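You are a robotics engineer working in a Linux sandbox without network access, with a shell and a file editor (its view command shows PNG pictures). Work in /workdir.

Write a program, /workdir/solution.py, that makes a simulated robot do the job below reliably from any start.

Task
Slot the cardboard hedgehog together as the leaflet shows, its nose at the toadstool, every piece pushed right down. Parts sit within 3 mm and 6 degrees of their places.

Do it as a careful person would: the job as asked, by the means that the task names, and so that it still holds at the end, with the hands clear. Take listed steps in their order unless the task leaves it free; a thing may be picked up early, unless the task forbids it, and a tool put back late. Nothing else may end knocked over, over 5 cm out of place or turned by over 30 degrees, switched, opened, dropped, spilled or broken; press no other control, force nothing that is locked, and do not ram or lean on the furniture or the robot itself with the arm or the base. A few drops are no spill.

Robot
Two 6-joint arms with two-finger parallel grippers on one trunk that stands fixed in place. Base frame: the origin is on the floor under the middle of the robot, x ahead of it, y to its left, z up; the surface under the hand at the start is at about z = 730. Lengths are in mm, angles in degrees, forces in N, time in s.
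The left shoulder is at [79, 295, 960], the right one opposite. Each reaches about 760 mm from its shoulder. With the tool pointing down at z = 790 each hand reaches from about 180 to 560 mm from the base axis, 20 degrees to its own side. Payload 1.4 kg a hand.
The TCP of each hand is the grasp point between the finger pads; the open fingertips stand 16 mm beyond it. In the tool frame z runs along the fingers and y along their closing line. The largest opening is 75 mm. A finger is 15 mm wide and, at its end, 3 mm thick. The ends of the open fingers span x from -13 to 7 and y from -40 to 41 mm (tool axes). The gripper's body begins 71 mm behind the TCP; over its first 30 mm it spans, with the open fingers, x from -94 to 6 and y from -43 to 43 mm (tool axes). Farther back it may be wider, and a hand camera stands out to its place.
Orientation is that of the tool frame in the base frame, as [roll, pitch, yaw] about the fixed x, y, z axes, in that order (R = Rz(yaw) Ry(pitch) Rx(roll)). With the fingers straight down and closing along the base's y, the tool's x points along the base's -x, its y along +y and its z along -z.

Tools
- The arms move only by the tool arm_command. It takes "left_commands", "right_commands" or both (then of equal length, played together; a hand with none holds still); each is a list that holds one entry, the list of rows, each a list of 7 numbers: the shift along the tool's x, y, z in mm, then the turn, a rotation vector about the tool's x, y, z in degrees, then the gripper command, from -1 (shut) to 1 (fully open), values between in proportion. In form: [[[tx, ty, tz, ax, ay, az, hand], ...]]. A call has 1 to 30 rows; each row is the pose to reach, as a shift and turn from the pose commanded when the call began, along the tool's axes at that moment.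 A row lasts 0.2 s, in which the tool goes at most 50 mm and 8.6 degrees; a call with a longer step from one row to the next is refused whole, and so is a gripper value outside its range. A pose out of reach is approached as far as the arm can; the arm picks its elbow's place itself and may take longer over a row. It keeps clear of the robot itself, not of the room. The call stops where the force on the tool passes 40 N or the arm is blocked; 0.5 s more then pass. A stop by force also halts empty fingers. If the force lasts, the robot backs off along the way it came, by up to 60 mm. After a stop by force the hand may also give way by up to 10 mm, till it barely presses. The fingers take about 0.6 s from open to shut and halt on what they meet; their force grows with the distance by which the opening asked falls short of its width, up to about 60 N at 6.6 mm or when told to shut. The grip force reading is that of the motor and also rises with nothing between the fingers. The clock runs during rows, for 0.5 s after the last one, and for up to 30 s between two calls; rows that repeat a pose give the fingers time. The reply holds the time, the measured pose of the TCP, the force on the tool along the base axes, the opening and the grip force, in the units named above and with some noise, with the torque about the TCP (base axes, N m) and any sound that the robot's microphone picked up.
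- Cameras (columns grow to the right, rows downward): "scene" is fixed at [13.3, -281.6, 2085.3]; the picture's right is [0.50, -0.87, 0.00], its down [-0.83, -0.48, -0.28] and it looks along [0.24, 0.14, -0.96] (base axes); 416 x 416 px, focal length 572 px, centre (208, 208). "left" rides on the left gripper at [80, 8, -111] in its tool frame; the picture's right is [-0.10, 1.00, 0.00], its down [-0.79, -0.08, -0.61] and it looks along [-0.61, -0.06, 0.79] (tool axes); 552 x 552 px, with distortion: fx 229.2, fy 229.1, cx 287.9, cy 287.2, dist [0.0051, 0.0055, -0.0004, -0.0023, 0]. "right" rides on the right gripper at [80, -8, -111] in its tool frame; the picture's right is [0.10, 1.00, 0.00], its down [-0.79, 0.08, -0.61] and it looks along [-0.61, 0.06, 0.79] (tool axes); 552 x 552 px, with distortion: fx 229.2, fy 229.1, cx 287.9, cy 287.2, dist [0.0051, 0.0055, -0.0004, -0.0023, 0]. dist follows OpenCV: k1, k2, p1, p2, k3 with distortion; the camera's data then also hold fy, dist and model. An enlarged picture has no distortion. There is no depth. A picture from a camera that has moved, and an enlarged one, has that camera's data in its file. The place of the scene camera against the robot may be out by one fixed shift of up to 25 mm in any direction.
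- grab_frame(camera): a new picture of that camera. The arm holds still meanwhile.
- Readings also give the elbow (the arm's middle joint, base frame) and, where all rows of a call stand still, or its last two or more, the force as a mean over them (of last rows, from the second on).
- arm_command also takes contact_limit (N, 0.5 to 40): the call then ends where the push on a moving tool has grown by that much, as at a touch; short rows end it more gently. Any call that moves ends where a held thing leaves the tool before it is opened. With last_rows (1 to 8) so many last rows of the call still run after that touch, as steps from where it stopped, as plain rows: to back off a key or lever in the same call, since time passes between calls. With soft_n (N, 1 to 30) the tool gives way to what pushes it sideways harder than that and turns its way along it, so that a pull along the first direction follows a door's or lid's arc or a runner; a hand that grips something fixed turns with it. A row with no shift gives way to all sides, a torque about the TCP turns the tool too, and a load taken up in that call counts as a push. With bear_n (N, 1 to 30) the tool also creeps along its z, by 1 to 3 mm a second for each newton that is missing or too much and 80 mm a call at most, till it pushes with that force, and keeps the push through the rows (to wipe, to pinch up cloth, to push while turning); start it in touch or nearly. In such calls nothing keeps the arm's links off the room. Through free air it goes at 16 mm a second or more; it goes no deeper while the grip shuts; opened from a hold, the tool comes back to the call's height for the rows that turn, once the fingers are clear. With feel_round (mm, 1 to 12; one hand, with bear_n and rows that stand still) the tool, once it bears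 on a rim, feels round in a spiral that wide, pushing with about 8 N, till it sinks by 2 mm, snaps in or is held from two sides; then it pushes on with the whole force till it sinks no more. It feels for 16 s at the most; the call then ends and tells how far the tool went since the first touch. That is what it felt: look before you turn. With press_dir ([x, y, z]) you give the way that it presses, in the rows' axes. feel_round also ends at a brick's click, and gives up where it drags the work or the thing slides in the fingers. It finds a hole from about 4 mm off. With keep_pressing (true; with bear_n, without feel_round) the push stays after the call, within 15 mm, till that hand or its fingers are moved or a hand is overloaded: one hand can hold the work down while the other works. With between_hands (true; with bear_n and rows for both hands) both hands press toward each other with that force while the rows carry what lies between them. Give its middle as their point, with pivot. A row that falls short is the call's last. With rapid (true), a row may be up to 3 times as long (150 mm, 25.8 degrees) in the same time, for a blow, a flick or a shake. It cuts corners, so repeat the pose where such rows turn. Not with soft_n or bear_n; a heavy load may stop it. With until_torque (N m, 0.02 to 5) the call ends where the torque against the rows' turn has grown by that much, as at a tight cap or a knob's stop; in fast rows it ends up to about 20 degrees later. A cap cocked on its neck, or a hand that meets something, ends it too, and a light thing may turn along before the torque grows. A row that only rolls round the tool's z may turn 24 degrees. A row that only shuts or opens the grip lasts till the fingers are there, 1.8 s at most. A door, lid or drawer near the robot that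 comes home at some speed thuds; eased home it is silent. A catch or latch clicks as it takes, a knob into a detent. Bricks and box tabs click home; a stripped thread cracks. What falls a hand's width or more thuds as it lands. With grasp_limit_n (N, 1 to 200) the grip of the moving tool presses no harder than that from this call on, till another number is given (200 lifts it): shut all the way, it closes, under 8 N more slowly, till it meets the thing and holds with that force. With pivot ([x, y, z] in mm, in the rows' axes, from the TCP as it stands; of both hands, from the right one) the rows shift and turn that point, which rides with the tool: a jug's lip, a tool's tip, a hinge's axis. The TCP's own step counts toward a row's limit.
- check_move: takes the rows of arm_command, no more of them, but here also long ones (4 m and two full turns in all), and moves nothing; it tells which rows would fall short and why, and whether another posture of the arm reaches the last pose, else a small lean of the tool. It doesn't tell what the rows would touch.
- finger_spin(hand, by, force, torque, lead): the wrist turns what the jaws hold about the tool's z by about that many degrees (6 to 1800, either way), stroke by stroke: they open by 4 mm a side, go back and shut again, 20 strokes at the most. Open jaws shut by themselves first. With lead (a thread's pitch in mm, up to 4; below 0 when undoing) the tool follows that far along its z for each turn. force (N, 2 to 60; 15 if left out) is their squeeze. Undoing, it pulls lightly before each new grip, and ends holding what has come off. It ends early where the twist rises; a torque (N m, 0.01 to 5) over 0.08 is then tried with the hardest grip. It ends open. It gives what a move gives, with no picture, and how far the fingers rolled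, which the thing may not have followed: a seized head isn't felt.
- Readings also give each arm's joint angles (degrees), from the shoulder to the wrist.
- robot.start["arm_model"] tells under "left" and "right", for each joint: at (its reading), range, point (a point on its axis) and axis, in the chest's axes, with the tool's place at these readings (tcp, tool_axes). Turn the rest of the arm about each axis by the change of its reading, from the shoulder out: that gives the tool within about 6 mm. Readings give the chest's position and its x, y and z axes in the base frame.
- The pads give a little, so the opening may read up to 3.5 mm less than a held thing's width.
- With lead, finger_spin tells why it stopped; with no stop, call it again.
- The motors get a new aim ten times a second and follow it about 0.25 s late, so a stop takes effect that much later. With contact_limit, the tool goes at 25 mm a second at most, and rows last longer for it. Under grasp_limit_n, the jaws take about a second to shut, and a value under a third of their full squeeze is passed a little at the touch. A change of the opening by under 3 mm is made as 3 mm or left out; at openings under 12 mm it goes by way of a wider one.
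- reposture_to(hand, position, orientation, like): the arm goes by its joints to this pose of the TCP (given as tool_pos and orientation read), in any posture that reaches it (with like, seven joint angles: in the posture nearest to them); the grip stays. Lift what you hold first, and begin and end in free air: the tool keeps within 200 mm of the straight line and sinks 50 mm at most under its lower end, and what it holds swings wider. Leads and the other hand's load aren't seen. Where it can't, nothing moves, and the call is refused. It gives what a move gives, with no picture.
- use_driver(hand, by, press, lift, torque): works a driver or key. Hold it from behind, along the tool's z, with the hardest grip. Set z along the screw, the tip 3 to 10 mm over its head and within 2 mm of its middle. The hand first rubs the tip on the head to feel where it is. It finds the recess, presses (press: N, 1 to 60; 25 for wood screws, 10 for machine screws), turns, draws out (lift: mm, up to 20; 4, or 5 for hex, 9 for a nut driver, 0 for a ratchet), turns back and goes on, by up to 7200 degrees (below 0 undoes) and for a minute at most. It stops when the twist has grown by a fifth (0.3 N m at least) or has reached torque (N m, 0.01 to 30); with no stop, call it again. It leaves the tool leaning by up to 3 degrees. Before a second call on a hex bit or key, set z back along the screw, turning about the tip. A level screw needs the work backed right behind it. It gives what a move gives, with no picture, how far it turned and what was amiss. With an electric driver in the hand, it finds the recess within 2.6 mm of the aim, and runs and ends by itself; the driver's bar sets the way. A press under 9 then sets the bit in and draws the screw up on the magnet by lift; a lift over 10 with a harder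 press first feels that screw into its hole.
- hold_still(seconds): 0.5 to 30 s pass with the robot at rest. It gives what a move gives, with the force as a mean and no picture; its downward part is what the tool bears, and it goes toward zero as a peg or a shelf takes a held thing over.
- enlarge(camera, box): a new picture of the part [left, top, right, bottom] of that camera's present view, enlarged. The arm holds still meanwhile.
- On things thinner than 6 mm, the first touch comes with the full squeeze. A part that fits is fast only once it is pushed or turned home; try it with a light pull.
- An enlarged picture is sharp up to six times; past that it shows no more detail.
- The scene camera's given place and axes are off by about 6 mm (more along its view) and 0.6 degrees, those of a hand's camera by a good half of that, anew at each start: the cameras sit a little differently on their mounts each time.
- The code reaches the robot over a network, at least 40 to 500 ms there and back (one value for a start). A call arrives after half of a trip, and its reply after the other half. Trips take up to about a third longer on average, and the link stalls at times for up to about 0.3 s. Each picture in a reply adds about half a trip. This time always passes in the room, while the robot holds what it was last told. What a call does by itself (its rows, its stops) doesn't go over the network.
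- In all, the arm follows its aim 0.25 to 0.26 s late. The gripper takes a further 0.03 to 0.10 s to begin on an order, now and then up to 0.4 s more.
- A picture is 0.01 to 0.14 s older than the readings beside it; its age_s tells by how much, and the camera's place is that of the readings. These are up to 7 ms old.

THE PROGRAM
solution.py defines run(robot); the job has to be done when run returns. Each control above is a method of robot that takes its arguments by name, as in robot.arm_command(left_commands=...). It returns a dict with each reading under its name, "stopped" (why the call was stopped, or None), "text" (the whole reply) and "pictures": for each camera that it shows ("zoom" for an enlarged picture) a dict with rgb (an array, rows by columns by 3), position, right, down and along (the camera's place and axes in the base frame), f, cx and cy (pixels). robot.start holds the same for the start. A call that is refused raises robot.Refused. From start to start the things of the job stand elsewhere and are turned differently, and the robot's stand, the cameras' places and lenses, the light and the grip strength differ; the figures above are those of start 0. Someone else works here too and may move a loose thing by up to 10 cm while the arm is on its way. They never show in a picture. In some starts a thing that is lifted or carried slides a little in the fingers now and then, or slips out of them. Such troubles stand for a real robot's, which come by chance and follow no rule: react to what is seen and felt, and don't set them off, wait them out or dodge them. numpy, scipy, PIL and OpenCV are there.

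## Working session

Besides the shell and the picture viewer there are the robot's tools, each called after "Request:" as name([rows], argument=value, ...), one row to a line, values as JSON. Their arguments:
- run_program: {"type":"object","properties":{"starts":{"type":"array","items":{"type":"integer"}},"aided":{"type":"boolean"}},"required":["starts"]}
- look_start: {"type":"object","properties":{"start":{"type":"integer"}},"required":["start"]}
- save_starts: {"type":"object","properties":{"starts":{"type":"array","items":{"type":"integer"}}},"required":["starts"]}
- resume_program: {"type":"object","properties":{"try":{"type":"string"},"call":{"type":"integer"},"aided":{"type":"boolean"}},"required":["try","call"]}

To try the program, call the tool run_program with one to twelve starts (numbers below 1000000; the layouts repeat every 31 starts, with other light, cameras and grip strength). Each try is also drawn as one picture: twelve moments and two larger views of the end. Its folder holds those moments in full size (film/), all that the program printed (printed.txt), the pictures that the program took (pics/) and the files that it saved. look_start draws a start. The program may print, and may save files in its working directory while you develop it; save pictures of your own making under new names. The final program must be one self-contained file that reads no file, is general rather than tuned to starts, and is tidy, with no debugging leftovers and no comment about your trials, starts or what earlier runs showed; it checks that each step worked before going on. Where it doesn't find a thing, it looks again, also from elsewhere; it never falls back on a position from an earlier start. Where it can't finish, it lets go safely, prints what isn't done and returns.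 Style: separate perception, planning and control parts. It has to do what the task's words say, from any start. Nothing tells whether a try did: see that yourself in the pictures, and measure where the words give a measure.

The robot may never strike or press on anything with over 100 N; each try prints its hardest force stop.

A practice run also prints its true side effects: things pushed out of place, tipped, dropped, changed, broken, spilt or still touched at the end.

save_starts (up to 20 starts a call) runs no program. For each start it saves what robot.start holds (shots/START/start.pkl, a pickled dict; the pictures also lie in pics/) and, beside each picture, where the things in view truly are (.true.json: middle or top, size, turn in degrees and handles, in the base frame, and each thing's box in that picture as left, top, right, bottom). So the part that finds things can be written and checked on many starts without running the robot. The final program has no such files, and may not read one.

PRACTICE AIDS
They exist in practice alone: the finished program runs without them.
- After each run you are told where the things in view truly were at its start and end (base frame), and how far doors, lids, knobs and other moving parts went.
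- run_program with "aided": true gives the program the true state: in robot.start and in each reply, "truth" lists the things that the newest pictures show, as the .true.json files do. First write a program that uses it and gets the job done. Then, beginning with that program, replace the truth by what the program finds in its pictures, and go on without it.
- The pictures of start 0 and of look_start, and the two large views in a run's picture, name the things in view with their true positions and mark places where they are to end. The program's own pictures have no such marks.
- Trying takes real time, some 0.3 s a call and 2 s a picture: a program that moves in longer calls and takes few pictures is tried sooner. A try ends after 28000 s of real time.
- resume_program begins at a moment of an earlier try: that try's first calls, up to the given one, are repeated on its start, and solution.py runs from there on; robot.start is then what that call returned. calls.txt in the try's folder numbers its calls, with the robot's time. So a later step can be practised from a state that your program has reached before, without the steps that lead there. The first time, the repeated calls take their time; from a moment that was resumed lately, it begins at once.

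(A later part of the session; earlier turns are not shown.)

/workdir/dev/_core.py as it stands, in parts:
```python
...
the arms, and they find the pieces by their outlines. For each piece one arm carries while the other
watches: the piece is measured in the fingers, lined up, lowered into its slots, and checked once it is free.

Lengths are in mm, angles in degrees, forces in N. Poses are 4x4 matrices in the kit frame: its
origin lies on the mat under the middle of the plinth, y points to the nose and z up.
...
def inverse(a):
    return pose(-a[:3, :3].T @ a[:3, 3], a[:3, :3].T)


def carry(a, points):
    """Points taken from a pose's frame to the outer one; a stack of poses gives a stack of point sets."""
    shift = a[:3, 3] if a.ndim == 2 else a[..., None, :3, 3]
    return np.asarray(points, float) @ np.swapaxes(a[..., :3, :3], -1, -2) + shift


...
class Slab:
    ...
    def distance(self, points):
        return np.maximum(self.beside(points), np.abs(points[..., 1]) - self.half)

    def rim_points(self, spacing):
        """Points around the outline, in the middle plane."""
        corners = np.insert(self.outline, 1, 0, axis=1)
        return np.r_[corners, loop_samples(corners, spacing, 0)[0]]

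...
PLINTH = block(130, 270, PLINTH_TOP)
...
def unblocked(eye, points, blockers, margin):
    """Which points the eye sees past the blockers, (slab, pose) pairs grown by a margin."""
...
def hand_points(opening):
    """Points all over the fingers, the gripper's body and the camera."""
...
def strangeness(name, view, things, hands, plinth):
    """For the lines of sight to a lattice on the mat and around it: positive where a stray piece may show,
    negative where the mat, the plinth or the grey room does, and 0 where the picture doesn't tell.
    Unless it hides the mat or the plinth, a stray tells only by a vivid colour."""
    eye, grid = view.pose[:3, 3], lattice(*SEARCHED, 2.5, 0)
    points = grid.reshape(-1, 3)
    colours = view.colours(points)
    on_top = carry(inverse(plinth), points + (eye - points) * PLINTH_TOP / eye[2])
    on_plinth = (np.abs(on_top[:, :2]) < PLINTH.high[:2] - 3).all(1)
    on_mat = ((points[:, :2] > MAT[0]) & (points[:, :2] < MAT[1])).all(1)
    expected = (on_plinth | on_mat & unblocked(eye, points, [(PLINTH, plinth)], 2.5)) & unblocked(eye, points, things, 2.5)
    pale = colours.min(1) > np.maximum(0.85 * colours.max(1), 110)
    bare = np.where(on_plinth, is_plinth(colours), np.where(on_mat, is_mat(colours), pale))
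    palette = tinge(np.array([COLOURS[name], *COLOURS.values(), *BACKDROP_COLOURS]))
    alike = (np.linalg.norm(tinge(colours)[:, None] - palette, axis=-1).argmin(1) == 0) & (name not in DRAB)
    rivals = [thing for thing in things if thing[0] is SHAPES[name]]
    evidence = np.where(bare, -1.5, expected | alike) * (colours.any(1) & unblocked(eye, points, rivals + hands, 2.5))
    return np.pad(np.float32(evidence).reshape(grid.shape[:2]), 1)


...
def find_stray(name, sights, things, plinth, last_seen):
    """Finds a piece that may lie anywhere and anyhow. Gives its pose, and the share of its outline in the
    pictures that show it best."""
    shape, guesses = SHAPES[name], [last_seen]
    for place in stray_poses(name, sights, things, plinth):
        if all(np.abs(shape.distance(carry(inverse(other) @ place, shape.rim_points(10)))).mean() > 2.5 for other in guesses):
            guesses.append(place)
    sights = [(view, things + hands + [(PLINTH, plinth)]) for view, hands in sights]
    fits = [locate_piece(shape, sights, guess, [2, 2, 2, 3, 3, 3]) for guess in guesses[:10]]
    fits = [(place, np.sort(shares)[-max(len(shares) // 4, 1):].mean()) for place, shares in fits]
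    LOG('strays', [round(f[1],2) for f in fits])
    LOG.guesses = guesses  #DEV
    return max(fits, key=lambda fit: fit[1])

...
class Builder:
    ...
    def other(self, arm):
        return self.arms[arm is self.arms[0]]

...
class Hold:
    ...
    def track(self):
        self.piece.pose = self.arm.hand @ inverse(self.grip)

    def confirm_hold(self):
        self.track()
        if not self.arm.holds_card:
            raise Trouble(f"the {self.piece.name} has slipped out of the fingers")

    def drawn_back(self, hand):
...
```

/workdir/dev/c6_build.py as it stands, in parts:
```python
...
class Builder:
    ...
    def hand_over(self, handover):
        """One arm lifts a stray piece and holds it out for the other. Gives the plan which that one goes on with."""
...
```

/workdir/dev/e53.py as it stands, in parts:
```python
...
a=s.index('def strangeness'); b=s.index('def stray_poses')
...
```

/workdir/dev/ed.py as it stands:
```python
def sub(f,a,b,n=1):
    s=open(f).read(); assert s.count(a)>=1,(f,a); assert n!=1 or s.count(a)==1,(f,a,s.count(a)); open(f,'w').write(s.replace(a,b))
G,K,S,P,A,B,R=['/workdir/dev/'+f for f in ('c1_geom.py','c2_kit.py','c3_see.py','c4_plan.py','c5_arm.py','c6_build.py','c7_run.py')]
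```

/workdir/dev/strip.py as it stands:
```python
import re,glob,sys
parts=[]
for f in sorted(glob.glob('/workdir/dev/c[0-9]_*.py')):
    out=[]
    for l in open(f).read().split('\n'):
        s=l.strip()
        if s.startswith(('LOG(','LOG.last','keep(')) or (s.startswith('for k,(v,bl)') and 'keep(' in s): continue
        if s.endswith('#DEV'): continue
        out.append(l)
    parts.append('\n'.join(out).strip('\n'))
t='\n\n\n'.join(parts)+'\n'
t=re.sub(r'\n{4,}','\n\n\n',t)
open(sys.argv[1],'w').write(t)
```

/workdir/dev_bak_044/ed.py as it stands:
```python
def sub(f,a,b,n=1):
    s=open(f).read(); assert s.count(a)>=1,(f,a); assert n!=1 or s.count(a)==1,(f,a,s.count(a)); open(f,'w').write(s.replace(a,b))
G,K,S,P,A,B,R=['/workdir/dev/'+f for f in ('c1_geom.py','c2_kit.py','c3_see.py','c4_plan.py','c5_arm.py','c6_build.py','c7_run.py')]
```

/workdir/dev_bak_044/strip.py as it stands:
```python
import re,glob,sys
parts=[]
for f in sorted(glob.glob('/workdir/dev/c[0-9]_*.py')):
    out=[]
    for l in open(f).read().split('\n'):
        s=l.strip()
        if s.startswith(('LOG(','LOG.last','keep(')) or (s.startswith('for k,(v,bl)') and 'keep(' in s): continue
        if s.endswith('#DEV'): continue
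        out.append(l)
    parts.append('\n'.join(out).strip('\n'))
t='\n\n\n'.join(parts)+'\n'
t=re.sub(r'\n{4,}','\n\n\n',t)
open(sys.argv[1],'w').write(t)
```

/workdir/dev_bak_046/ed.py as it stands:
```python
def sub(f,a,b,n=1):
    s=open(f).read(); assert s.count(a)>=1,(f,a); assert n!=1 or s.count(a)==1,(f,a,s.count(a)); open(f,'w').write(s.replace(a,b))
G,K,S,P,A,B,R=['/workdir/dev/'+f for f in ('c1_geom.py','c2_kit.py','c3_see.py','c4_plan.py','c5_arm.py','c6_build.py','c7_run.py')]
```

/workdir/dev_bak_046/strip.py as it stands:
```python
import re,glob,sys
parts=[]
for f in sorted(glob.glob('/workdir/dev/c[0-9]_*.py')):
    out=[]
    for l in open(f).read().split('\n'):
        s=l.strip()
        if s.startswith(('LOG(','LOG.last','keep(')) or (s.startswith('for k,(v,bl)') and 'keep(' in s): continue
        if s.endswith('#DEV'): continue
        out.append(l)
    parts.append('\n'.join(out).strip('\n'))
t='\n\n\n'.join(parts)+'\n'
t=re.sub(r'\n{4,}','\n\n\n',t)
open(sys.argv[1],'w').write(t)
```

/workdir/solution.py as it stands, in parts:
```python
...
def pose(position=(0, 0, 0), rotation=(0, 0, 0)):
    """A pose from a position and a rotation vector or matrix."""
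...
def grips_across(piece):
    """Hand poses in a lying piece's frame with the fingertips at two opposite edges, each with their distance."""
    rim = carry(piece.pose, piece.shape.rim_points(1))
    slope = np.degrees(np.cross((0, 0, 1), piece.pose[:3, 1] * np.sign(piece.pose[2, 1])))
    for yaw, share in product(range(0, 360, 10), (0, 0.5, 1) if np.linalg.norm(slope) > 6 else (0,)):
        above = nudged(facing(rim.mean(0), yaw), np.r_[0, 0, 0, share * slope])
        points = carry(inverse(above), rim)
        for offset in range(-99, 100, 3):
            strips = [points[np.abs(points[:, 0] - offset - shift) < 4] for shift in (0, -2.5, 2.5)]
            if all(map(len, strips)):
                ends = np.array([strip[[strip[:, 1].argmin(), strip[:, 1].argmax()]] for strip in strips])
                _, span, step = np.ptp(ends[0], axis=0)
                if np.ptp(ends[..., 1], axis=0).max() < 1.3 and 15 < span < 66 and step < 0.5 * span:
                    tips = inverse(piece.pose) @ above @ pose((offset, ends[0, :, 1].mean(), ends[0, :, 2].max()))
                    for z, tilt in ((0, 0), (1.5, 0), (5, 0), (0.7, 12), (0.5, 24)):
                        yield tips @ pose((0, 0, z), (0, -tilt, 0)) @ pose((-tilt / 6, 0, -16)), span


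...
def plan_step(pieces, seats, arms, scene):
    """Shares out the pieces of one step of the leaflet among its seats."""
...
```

Request:
resume_program(try="052_start761911", call=125)

```text
start 761911: the program ran to its end; ended at 849 s after 306 calls; force stops 0; side effects: none; picture: runs/055_start761911/film.png
truly, at the start (base frame, mm): leg arch middle [550.0, 310.0, 778.0], turned -90.0 degrees; leg arch middle [550.0, -310.0, 778.0], turned -90.0 degrees; hedgehog flank middle [400.0, 7.0, 773.0], turned -90.0 degrees; hedgehog flank middle [345.0, 7.0, 773.0], turned -90.0 degrees; yellow spiny rib middle [550.0, 220.0, 777.0], turned -90.0 degrees; orange spiny rib middle [550.0, 175.0, 781.0], turned -90.0 degrees; red spiny rib middle [385.0, 265.0, 785.0], turned -90.0 degrees; brown spiny rib middle [385.0, 175.0, 788.0], turned -90.0 degrees; brown spiny rib middle [385.0, -265.0, 788.0], turned -90.0 degrees; red spiny rib middle [385.0, -175.0, 785.0], turned -90.0 degrees; orange spiny rib middle [550.0, -220.0, 781.0], turned -90.0 degrees; yellow spiny rib middle [385.0, -220.0, 777.0], turned -90.0 degrees; ear piece middle [550.0, 265.0, 775.0], turned -90.0 degrees; nose piece middle [550.0, -175.0, 767.0], turned -90.0 degrees; card apple middle [385.0, -310.0, 783.0], turned 0.0 degrees; card toadstool middle [385.0, 310.0, 776.0], turned 0.0 degrees
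truly, at the end (base frame, mm): leg arch middle [523.0, 34.0, 770.0], turned 97.0 degrees; leg arch middle [550.0, -310.0, 778.0], turned -90.0 degrees; hedgehog flank middle [400.0, 7.0, 773.0], turned -90.0 degrees; hedgehog flank middle [345.0, 7.0, 773.0], turned -90.0 degrees; yellow spiny rib middle [550.0, 220.0, 777.0], turned -90.0 degrees; orange spiny rib middle [550.0, 175.0, 781.0], turned -90.0 degrees; red spiny rib middle [385.0, 265.0, 785.0], turned -90.0 degrees; brown spiny rib middle [385.0, 175.0, 788.0], turned -90.0 degrees; brown spiny rib middle [385.0, -265.0, 788.0], turned -90.0 degrees; red spiny rib middle [385.0, -175.0, 785.0], turned -90.0 degrees; orange spiny rib middle [550.0, -220.0, 781.0], turned -90.0 degrees; yellow spiny rib middle [385.0, -220.0, 777.0], turned -90.0 degrees; ear piece middle [550.0, 265.0, 775.0], turned -90.0 degrees; nose piece middle [550.0, -175.0, 767.0], turned -90.0 degrees; card apple middle [385.0, -310.0, 783.0], turned 0.0 degrees; card toadstool middle [385.0, 310.0, 776.0], turned 0.0 degrees
Trying again, because the fingers missed the leg arch.
Trying again, because the fingers missed the leg arch.
Trying again, because the fingers missed the leg arch.
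Trying again, because the fingers missed the leg arch.
STOP the left arm was held up (stopped in row 7 (left hand): the held thing left the tool; the commanded pose is now the measured one)
```

```bash
cd /workdir/dev && cat > e58.py <<'EOF'
from ed import *
sub(P,'''                    for z, tilt in ((0, 0), (1.5, 0), (5, 0), (0.7, 12), (0.5, 24)):
                        yield tips @ pose((0, 0, z), (0, -tilt, 0)) @ pose((-tilt / 6, 0, -16)), span
''','''                    yield from ((tips @ pose((0, 0, depth - 16)), span) for depth in (0, 1.5, 5))
''')
EOF
PYTHONPATH=. python3 e58.py; cd ..; python3 dev/strip.py cand.py; cp final_v3.py solution.py; wc -l cand.py; awk 'length>120{print FILENAME":"FNR": "length}' cand.py; grep -n "LOG\|DEV\|keep(" cand.py; python3 -m pyflakes cand.py 2>&1 | head
```

```text
2044 cand.py
cand.py:839: 123
cand.py:887: 126
cand.py:1792: 122
python3.13: No module named pyflakes
```

```bash
cd /workdir/dev && cat > e59.py <<'EOF'
from ed import *
sub(S,'''    expected = (on_plinth | on_mat & unblocked(eye, points, [(PLINTH, plinth)], 2.5)) & unblocked(eye, points, things, 2.5)
''','''    expected = on_plinth | (on_mat & unblocked(eye, points, [(PLINTH, plinth)], 2.5))
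    expected &= unblocked(eye, points, things, 2.5)
''')
sub(S,'''        if all(np.abs(shape.distance(carry(inverse(other) @ place, shape.rim_points(10)))).mean() > 2.5 for other in guesses):
''','''        rim = carry(place, shape.rim_points(10))
        if all(np.abs(shape.distance(carry(inverse(other), rim))).mean() > 2.5 for other in guesses):
''')
sub(B,'''        self.track()
        body = np.r_[carry(self.arm.hand, hand_points(self.span)), carry(self.piece.pose, self.piece.shape.rim_points(5))]
        drops = np.arange(2.0, 400, 2)
''','''        self.track()
        rim = carry(self.piece.pose, self.piece.shape.rim_points(5))
        body, drops = np.r_[carry(self.arm.hand, hand_points(self.span)), rim], np.arange(2.0, 400, 2)
''')
sub(G,'''watches: the piece is measured in the fingers, lined up, lowered into its slots, and checked once it is free.
''','''watches: the piece is measured in the fingers, lined up, lowered into its slots, and checked once it is free.
A piece that slips out is looked for and picked up again; if it lies flat, one hand passes it to the other.
''')
EOF
PYTHONPATH=. python3 e59.py; cd ..; python3 dev/strip.py cand.py; awk 'length>120{print FILENAME":"FNR": "length}' cand.py; python3 - <<'EOF'
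import ast,re,collections
src=open('/workdir/cand.py').read(); t=ast.parse(src)
names=collections.Counter(re.findall(r'[A-Za-z_]\w*',src))
defs=set()
for n in ast.walk(t):
    if isinstance(n,(ast.FunctionDef,ast.ClassDef)): defs.add(n.name)
    if isinstance(n,ast.Name) and isinstance(n.ctx,ast.Store): defs.add(n.id)
    if isinstance(n,ast.Attribute) and isinstance(n.ctx,ast.Store): defs.add(n.attr)
    if isinstance(n,ast.alias): defs.add(n.asname or n.name)
print('once:',[d for d in defs if names[d]<2])
for f in ast.walk(t):
    if isinstance(f,ast.FunctionDef):
        st={n.id for n in ast.walk(f) if isinstance(n,ast.Name) and isinstance(n.ctx,ast.Store)}|{a.arg for a in f.args.args}
        ld={n.id for n in ast.walk(f) if isinstance(n,ast.Name) and isinstance(n.ctx,ast.Load)}
        u=st-ld-{'_','self'}
        if u: print(f.name,u)
        if f.end_lineno-f.lineno>40: print('long',f.name,f.end_lineno-f.lineno)
EOF
sed -n '/^class Builder/,/^class Fitting/p' cand.py | sed -n '75,330p'
```

```text
once: ['__exit__', '__enter__']
long locate_piece 44
        """Finds where the fingers truly are before the arm's camera, with the bright plinth behind them."""
        for x in (-60, -45, -75):
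            self.go(arm, arm.posture(facing(self.scene.plinth[:3, 3] + (x, 30 * arm.outward, 130), 0, 10))[0], 75)
            self.look(arm)
            focus = carry(arm.hand, finger_edges(75)[0])
            shots = [(arm.picture(focus), arm.opening)]
            arm.grip(24)
            fingers, share = locate_fingers(shots + [(arm.picture(focus), arm.opening)], arm.fingers)
            if share > 0.6:
                arm.fingers = fingers
                return
        raise Trouble(f"the {arm.side} fingers can't be made out")

    def overviews(self, arm, shift, focus=None):
        """Pictures from above one half of the mat, and close-ups of the points 'focus' if given.
        Each comes with what the hands hide in it."""
        sights = []
        for y, elevation in ((40, 78), (40, 48), (130, 64), (220, 64), (310, 64)):
            self.go(arm, plan_overview(arm, (-60, (y + shift) * arm.outward, 0), elevation - abs(shift) / 5), 75)
            view = self.look(arm)
            if view:
                sights.append((view, self.hands()))
            if view and focus is not None and view.inside(view.project(focus)[0], 0).all():
                sights.append((arm.picture(focus), self.hands()))
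        self.park(arm)
        return sights

    def survey(self):
        """Finds the pieces that are still to be fitted, and tells whether they are all there.
        It looks from further places while any is missing."""
        scene, sights = self.scene, []
        wanted, last_seen = scene.missing(), [(piece.name, piece.pose) for piece in scene.pieces]
        for shift in (0, 45, -30):
            for arm in self.arms:
                sights += self.overviews(arm, shift)
            built = [(PLINTH, scene.plinth)] + [(piece.shape, piece.pose) for piece in scene.pieces if piece.seated]
            found, left_over = recognise(wanted, sights, built, last_seen)
            if len(found) == len(wanted):
                break
        scene.set_out(found)
        scene.surroundings = [(DECK[0], inverse(between(*(arm.calibration.kit for arm in self.arms), 0.5)) @ DECK[1])]
        if len(found) < len(wanted):  # A missing piece may stand on any footprint that is left over.
            scene.surroundings += [(block(length + 10, 10, 80), place) for place, length, _ in left_over]
        return len(found) == len(wanted)

    def seek(self, piece):
        """Looks for a stray piece till close-ups bear out the best guess. Tells whether it lies free to be lifted."""
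        scene = self.scene
        for shift in (0, 45, -30, 20):
            guess, focus = piece.pose, carry(piece.pose, piece.shape.rim_points(20))
            sights = [sight for arm in self.arms for sight in self.overviews(arm, shift, focus)]
            piece.pose, share = find_stray(piece.name, sights, scene.on_mat(but=piece), scene.plinth, guess)
            if share > 0.55 and same_spot(guess, piece.pose):
                return plan_way_out(piece, scene) is not None
        return False

    def measure(self, piece, arms, spread, shifts=()):
        """Refines a piece's pose by close-ups, trying it also as shifted along its own axes.
        Gives the share of its outline that each picture showed."""
        corners = carry(piece.pose, piece.shape.rim_points(20))
        sights = [(arm.picture(corners), self.scene.things(but=piece) + self.hands()) for arm in arms]
        fits = [locate_piece(piece.shape, sights, piece.pose @ pose(shift), spread) for shift in ((0, 0, 0), *shifts)]
        piece.pose, shares = max(fits, key=lambda fit: sum(fit[1]) + 0.12 * (fit is fits[0]))
        return shares

    def get_ready(self):
        for arm in self.arms:
            self.park(arm)
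        for arm in self.arms:
            self.find_bearings(arm)
            self.park(arm)
        self.survey()
        for arm in self.arms:
            self.gauge_fingers(arm)
            self.park(arm)

    def plan(self, seats):
        """The plan for the first of the seats. A stray piece goes first, because it may lie in the way."""
        pieces = [piece for piece in self.scene.pieces if piece.name == seats[0].name and not piece.seated]
        if not pieces:
            raise Trouble(f"no {seats[0].name} stands on the mat")
        plan = plan_step([piece for piece in pieces if piece.astray] or pieces, seats, self.arms, self.scene)[0]
        return plan

    def hand_over(self, handover):
        """One arm lifts a stray piece and holds it out for the other. Gives the plan which that one goes on with."""
        with Hold(self, handover.giving) as giver:
            giver.take()
            giver.carry_to(handover.meeting)
            self.look(giver.arm)
            giver.confirm_hold()
            with Hold(self, handover.taking) as taker:
                taker.seize([giver.arm, taker.arm], [2, 2, 2, 4, 4, 4])
                giver.let_go()
        return handover.taking._replace(grip=taker.grip)

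    def attempt(self, seats, detours):
        """Gets a piece into the first of the seats, if need be by way of the other hand or an empty holder."""
        plan = self.plan(seats)
        leg = detours and plan_detour(plan, self.arms, self.scene) or plan
        handover = plan.piece.astray and leg.score < 8 and plan_handover(plan.piece, seats[0], self.arms, self.scene)
        if handover:
            leg = self.hand_over(handover)
        if not leg.seat.final:
            with Fitting(self, leg) as fitting:
                fitting.move_over()
            leg = self.plan(seats)
        with Fitting(self, leg) as fitting:
            fitting.run()

    def fill(self, seats):
        """Fills the first of the seats that are left in a step of the leaflet. After a mishap it looks afresh."""
        for tries_left in range(4, -1, -1):
            try:
                return self.attempt(seats, tries_left > 1)
            except Trouble as trouble:
                if not tries_left:
                    raise
                print(f"Trying again, because {trouble}.")
            self.take_stock()

    def take_stock(self):
        """Finds the piece that a mishap has left astray; failing that, all pieces anew."""
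        self.withdraw()
        self.scene.doubt_plinth(3.0)
        stray = next((piece for piece in self.scene.pieces if piece.astray), None)
        if not stray:
            self.survey()
        elif not self.seek(stray) and not self.survey():
            raise Trouble(f"the {stray.name} is out of sight, or caught under another piece")

    def withdraw(self):
        """Parks both arms, the one further from the plinth first unless the other is in its way."""
        near, far = sorted(self.arms, key=lambda arm: np.linalg.norm(arm.hand[:3, 3]))
        with suppress(Trouble):
            self.park(far)
        self.park(near)
        self.park(far)


class Hold:
    """One arm's hold on a piece, from gripping it to letting go. A 'with' block frees the hand after a mishap."""

    def __init__(self, builder, plan):
        if plan.arm is None:
            raise Trouble(f"there is no room to grip the {plan.piece.name}")
        self.builder, self.scene = builder, builder.scene
        self.piece, self.arm, self.grip, self.span = plan.piece, plan.arm, plan.grip, plan.span
        self.engaged = plan.arm.holds_card

    def __enter__(self):
        return self

    def __exit__(self, kind, *_):
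        if kind is Trouble:
            self.abandon()
            self.piece.pose, self.piece.astray = self.piece.home, True

    def track(self):
        self.piece.pose = self.arm.hand @ inverse(self.grip)

    def confirm_hold(self):
        self.track()
        if not self.arm.holds_card:
            raise Trouble(f"the {self.piece.name} has slipped out of the fingers")

    def drawn_back(self, hand):
        """Where a hand is free of the piece: above one that stands in a slot, else back along the fingers."""
        return hand @ DRAWN_BACK if self.piece.astray else raised(hand, 45)

    def seize(self, lookers, spread):
        """Comes near the piece, has it measured by some arms' cameras, and grips it."""
        builder, arm, piece = self.builder, self.arm, self.piece
        builder.go(arm, arm.posture(self.drawn_back(piece.pose @ self.grip))[0], opening_for(self.span))
        for looker in lookers:
            builder.look(looker)
        if max(builder.measure(piece, lookers, spread, [(0, 2, 0), (0, -2, 0)])) < 0.25:
            raise Trouble(f"the {piece.name} isn't seen where it was")
        self.engaged, goal = True, piece.pose @ self.grip
        arm.move(between(goal, self.drawn_back(goal), 0.18), pace=10)
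        builder.look(arm)
        arm.move(goal, pace=4)
        arm.pinch(self.span)
        if not arm.holds_card:
            raise Trouble(f"the fingers missed the {piece.name}")
        builder.look(arm)
        if self.span == CARD:
            self.grip = held_flat(inverse(piece.pose) @ arm.hand)

    def take(self):
        """Picks the piece up, unless the arm holds it already."""
        if not self.arm.holds_card:
            standing = [1.2, 1, 0.3, 1, 0.3, min(1.2, 60 / self.piece.shape.high[0])]
            self.seize([self.arm], [1] * 6 if self.piece.astray else standing)
            self.lift()
        self.confirm_hold()

    def lift(self):
        self.track()
        hand = carry(self.arm.hand, hand_points(self.span))
        shift = plan_way_out(self.piece, self.scene, hand) if self.piece.astray else (0, 0, LIFT)
        if shift is None:
            raise Trouble(f"the {self.piece.name} is caught under another piece")
        self.arm.move(pose(shift) @ self.arm.hand, pace=5)

    def carry_to(self, place):
        self.track()
        self.builder.go(self.arm, self.arm.posture(place @ self.grip)[0], piece=self.piece)

    def park_other(self):
        """Parks the other arm; this one goes first if it is in the way."""
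        other = self.builder.other(self.arm)
        try:
            self.builder.park(other)
        except Trouble:
            self.builder.park(self.arm, self.piece if self.arm.holds_card else None)
            self.builder.park(other)

    def let_go(self):
        """Opens the fingers so that they keep clear of both the piece and its neighbours, and draws the hand back."""
        things = self.scene.things(but=self.piece)

        def room(play):
            return min(play / 2, clearance(carry(self.arm.hand, hand_points(self.span + play)), things))

        self.arm.grip(self.span + max((OPEN_TO_LEAVE - CARD, 11, 15), key=room))
        self.arm.move(self.drawn_back(self.arm.hand), pace=7)
        self.engaged = False

    def lay_down(self):
        """Lowers the held piece till it all but touches what lies beneath it."""
        self.track()
        rim = carry(self.piece.pose, self.piece.shape.rim_points(5))
        body, drops = np.r_[carry(self.arm.hand, hand_points(self.span)), rim], np.arange(2.0, 400, 2)
        free = clearance(body - drops[:, None, None] * (0, 0, 1), self.scene.things(but=self.piece)) > 2
        self.arm.move(raised(self.arm.hand, 2 - drops[free.argmin()]), pace=10)

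    def abandon(self):
        with suppress(Trouble):
            if self.arm.holds_card:
                self.lay_down()
        for _ in range(3):
            with suppress(Trouble):
                if self.engaged:
                    self.let_go()


class Fitting(Hold):
```

```bash
cd /workdir; cmp solution.py final_v3.py && echo same; grep -n "plan = plan_step" -B12 -A8 dev/c6_build.py; cat dev/strip.py
```

```text
same
167-            self.find_bearings(arm)
168-            self.park(arm)
169-        self.survey()
170-        for arm in self.arms:
171-            self.gauge_fingers(arm)
172-            self.park(arm)
173-
174-    def plan(self, seats):
175-        """The plan for the first of the seats. A stray piece goes first, because it may lie in the way."""
176-        pieces = [piece for piece in self.scene.pieces if piece.name == seats[0].name and not piece.seated]
177-        if not pieces:
178-            raise Trouble(f"no {seats[0].name} stands on the mat")
179:        plan = plan_step([piece for piece in pieces if piece.astray] or pieces, seats, self.arms, self.scene)[0]
180-        LOG('=====', plan.piece.name, plan.arm and plan.arm.side, round(plan.score,1), plan.arm and (carry(plan.grip,(0,0,16)).round(), plan.grip[:3,2].round(2)))
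181-        return plan
182-
183-    def hand_over(self, handover):
184-        """One arm lifts a stray piece and holds it out for the other. Gives the plan which that one goes on with."""
185-        with Hold(self, handover.giving) as giver:
186-            giver.take()
187-            giver.carry_to(handover.meeting)
import re,glob,sys
parts=[]
for f in sorted(glob.glob('/workdir/dev/c[0-9]_*.py')):
    out=[]
    for l in open(f).read().split('\n'):
        s=l.strip()
        if s.startswith(('LOG(','LOG.last','keep(')) or (s.startswith('for k,(v,bl)') and 'keep(' in s): continue
        if s.endswith('#DEV'): continue
        out.append(l)
    parts.append('\n'.join(out).strip('\n'))
t='\n\n\n'.join(parts)+'\n'
t=re.sub(r'\n{4,}','\n\n\n',t)
open(sys.argv[1],'w').write(t)
```

```bash
cd /workdir; grep -n "def plan_step" -A45 dev/c4_plan.py; grep -n "plan_step" dev/*.py
```

```text
163:def plan_step(pieces, seats, arms, scene):
164-    """Shares out the pieces of one step of the leaflet among its seats."""
165-    table = {}
166-    for k, seat in enumerate(seats):
167-        earlier = [(SHAPES[s.name], scene.plinth @ s.pose) for s in seats[:k]]
168-        for piece in pieces:
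169-            table[piece, k] = plan_fitting(piece, seat, scene.plinth, arms, scene.things(but=piece) + earlier)
170-    choices = [[table[piece, k] for k, piece in enumerate(order)]
171-               for order in permutations(pieces, min(len(pieces), len(seats)))]
172-    return max(choices, key=lambda plans: min(p.score for p in plans) + 0.1 * sum(p.score for p in plans))
173-
174-
175-def plan_stops(piece, seat, arms, scene):
176-    """The empty holders as seats for a piece, each with the score of the way on from there to its own seat."""
177-    for place in scene.holders_for(piece):
178-        onward = plan_fitting(Piece(piece.name, place), seat, scene.plinth, arms, scene.things(but=piece))
179-        yield scene.holder_seat(piece.name, place), onward.score
180-
181-
182-def plan_detour(plan, arms, scene):
183-    """Where no grip reaches both a piece and its seat with ease: the plan to stand the piece in an empty holder
184-    first, from which one does. None if that is no better."""
185-    best, least = None, plan.score + 4
186-    for stop, onward in plan_stops(plan.piece, plan.seat, arms, scene) if plan.score < 14 else ():
187-        if onward > least:
188-            first = plan_fitting(plan.piece, stop, scene.plinth, arms, scene.things(but=plan.piece))
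189-            if first.score > least:
190-                best, least = first, min(first.score, onward)
191-    return best
192-
193-
194-def plan_way_out(piece, scene, hand=np.zeros((0, 3))):
195-    """The shift that frees a stray piece, along with the points of the hand that holds it, so that it can rise:
196-    straight up, or at a slant from under another piece. None if it is caught."""
197-    body = np.r_[carry(piece.pose, piece.shape.face_points(2, 1)), hand]
198-    overhead, ways = [(other.shape, other.pose) for other in scene.pieces if other is not piece], [(-np.inf, None)]
199-    for slant, heading in [(0, 0), *product((30, 55, 75), range(0, 360, 45))]:
200-        shift = turn((0, 0, heading)) @ turn((0, slant, 0)) @ (0, 0, LIFT)
201-        path = np.r_[np.linspace(shift / 10, shift, 16), np.linspace(shift, shift + (0, 0, 100), 50)]
202-        room = clearance(body + path[:, None], scene.things(but=piece) if slant else overhead)
203-        if room.min() > -1.2:
204-            ways.append((min(room[8:].min(), 2) - slant / 20, shift))
205-    return max(ways, key=lambda way: way[0])[1]
206-
207-
208-def plan_lifts(piece, arm, things):
dev/_core.py:1056:def plan_step(pieces, seats, arms, scene):
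dev/_core.py:1659:        plan = plan_step([piece for piece in pieces if piece.astray] or pieces, seats, self.arms, self.scene)[0]
dev/c4_plan.py:163:def plan_step(pieces, seats, arms, scene):
dev/c6_build.py:179:        plan = plan_step([piece for piece in pieces if piece.astray] or pieces, seats, self.arms, self.scene)[0]
dev/e49.py:125:        plan = plan_step([piece for piece in pieces if piece.astray] or pieces, seats, self.arms, self.scene)[0]
dev/pl2.py:17:            p=plan_step([q for q in b.scene.pieces if q.name==seats[0].name and not q.seated],seats[k:],b.arms,b.scene)[0]
dev/pl3.py:6:            p=plan_step([q for q in b.scene.pieces if q.name==seats[0].name and not q.seated],seats[k:],b.arms,b.scene)[0]
```

```bash
cd /workdir; python3 - <<'E'
p='dev/c6_build.py'
t=open(p).read()
old=t[t.index("        plan = plan_step([piece for piece in pieces if piece.astray]"):t.index("    def hand_over(self, handover):")]
new="        return plan_step([piece for piece in pieces if piece.astray] or pieces, seats, self.arms, self.scene)[0]\n\n"
open(p,'w').write(t.replace(old,new))
E
python3 dev/strip.py cand.py; python3 -m py_compile cand.py && wc -l cand.py; awk 'length>120' cand.py | wc -l; grep -n "LOG\|keep(\|DEV" cand.py; cp cand.py solution.py; sed -n 1,60p solution.py
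```

```text
2046 cand.py
0
"""Slots the cardboard hedgehog together on its plinth, in the order of the leaflet.

The hand cameras find their own poses from the mat's grid and the plinth's edges, which also calibrates
the arms, and they find the pieces by their outlines. For each piece one arm carries while the other
watches: the piece is measured in the fingers, lined up, lowered into its slots, and checked once it is free.
A piece that slips out is looked for and picked up again; if it lies flat, one hand passes it to the other.

Lengths are in mm, angles in degrees, forces in N. Poses are 4x4 matrices in the kit frame: its
origin lies on the mat under the middle of the plinth, y points to the nose and z up.
"""
from collections import namedtuple
from contextlib import suppress
from itertools import permutations, product

import cv2
import numpy as np
from scipy.ndimage import gaussian_filter1d
from scipy.optimize import linear_sum_assignment
from scipy.spatial.transform import Rotation

# ======================================================================================
# Geometry
# ======================================================================================


def turn(vector):
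    """The rotation matrix of a rotation vector."""
    return cv2.Rodrigues(np.radians(np.asarray(vector, float)))[0]


def turn_of(matrix):
    """The rotation vector of a rotation matrix, or of each in a stack."""
    return Rotation.from_matrix(matrix.reshape(-1, 3, 3)).as_rotvec(degrees=True).reshape(matrix.shape[:-1])


def pose(position=(0, 0, 0), rotation=(0, 0, 0)):
    """A pose from a position and a rotation vector or matrix."""
    rotation = np.asarray(rotation, float)
    result = np.eye(4)
    result[:3, :3] = turn(rotation) if rotation.ndim == 1 else rotation
    result[:3, 3] = position
    return result


def squared_up(matrix):
    """The rotation nearest to a matrix of rounded numbers."""
    u, _, v = np.linalg.svd(np.asarray(matrix, float))
    return u @ v


def inverse(a):
    return pose(-a[:3, :3].T @ a[:3, 3], a[:3, :3].T)


def carry(a, points):
    """Points taken from a pose's frame to the outer one; a stack of poses gives a stack of point sets."""
    shift = a[:3, 3] if a.ndim == 2 else a[..., None, :3, 3]
    return np.asarray(points, float) @ np.swapaxes(a[..., :3, :3], -1, -2) + shift
```

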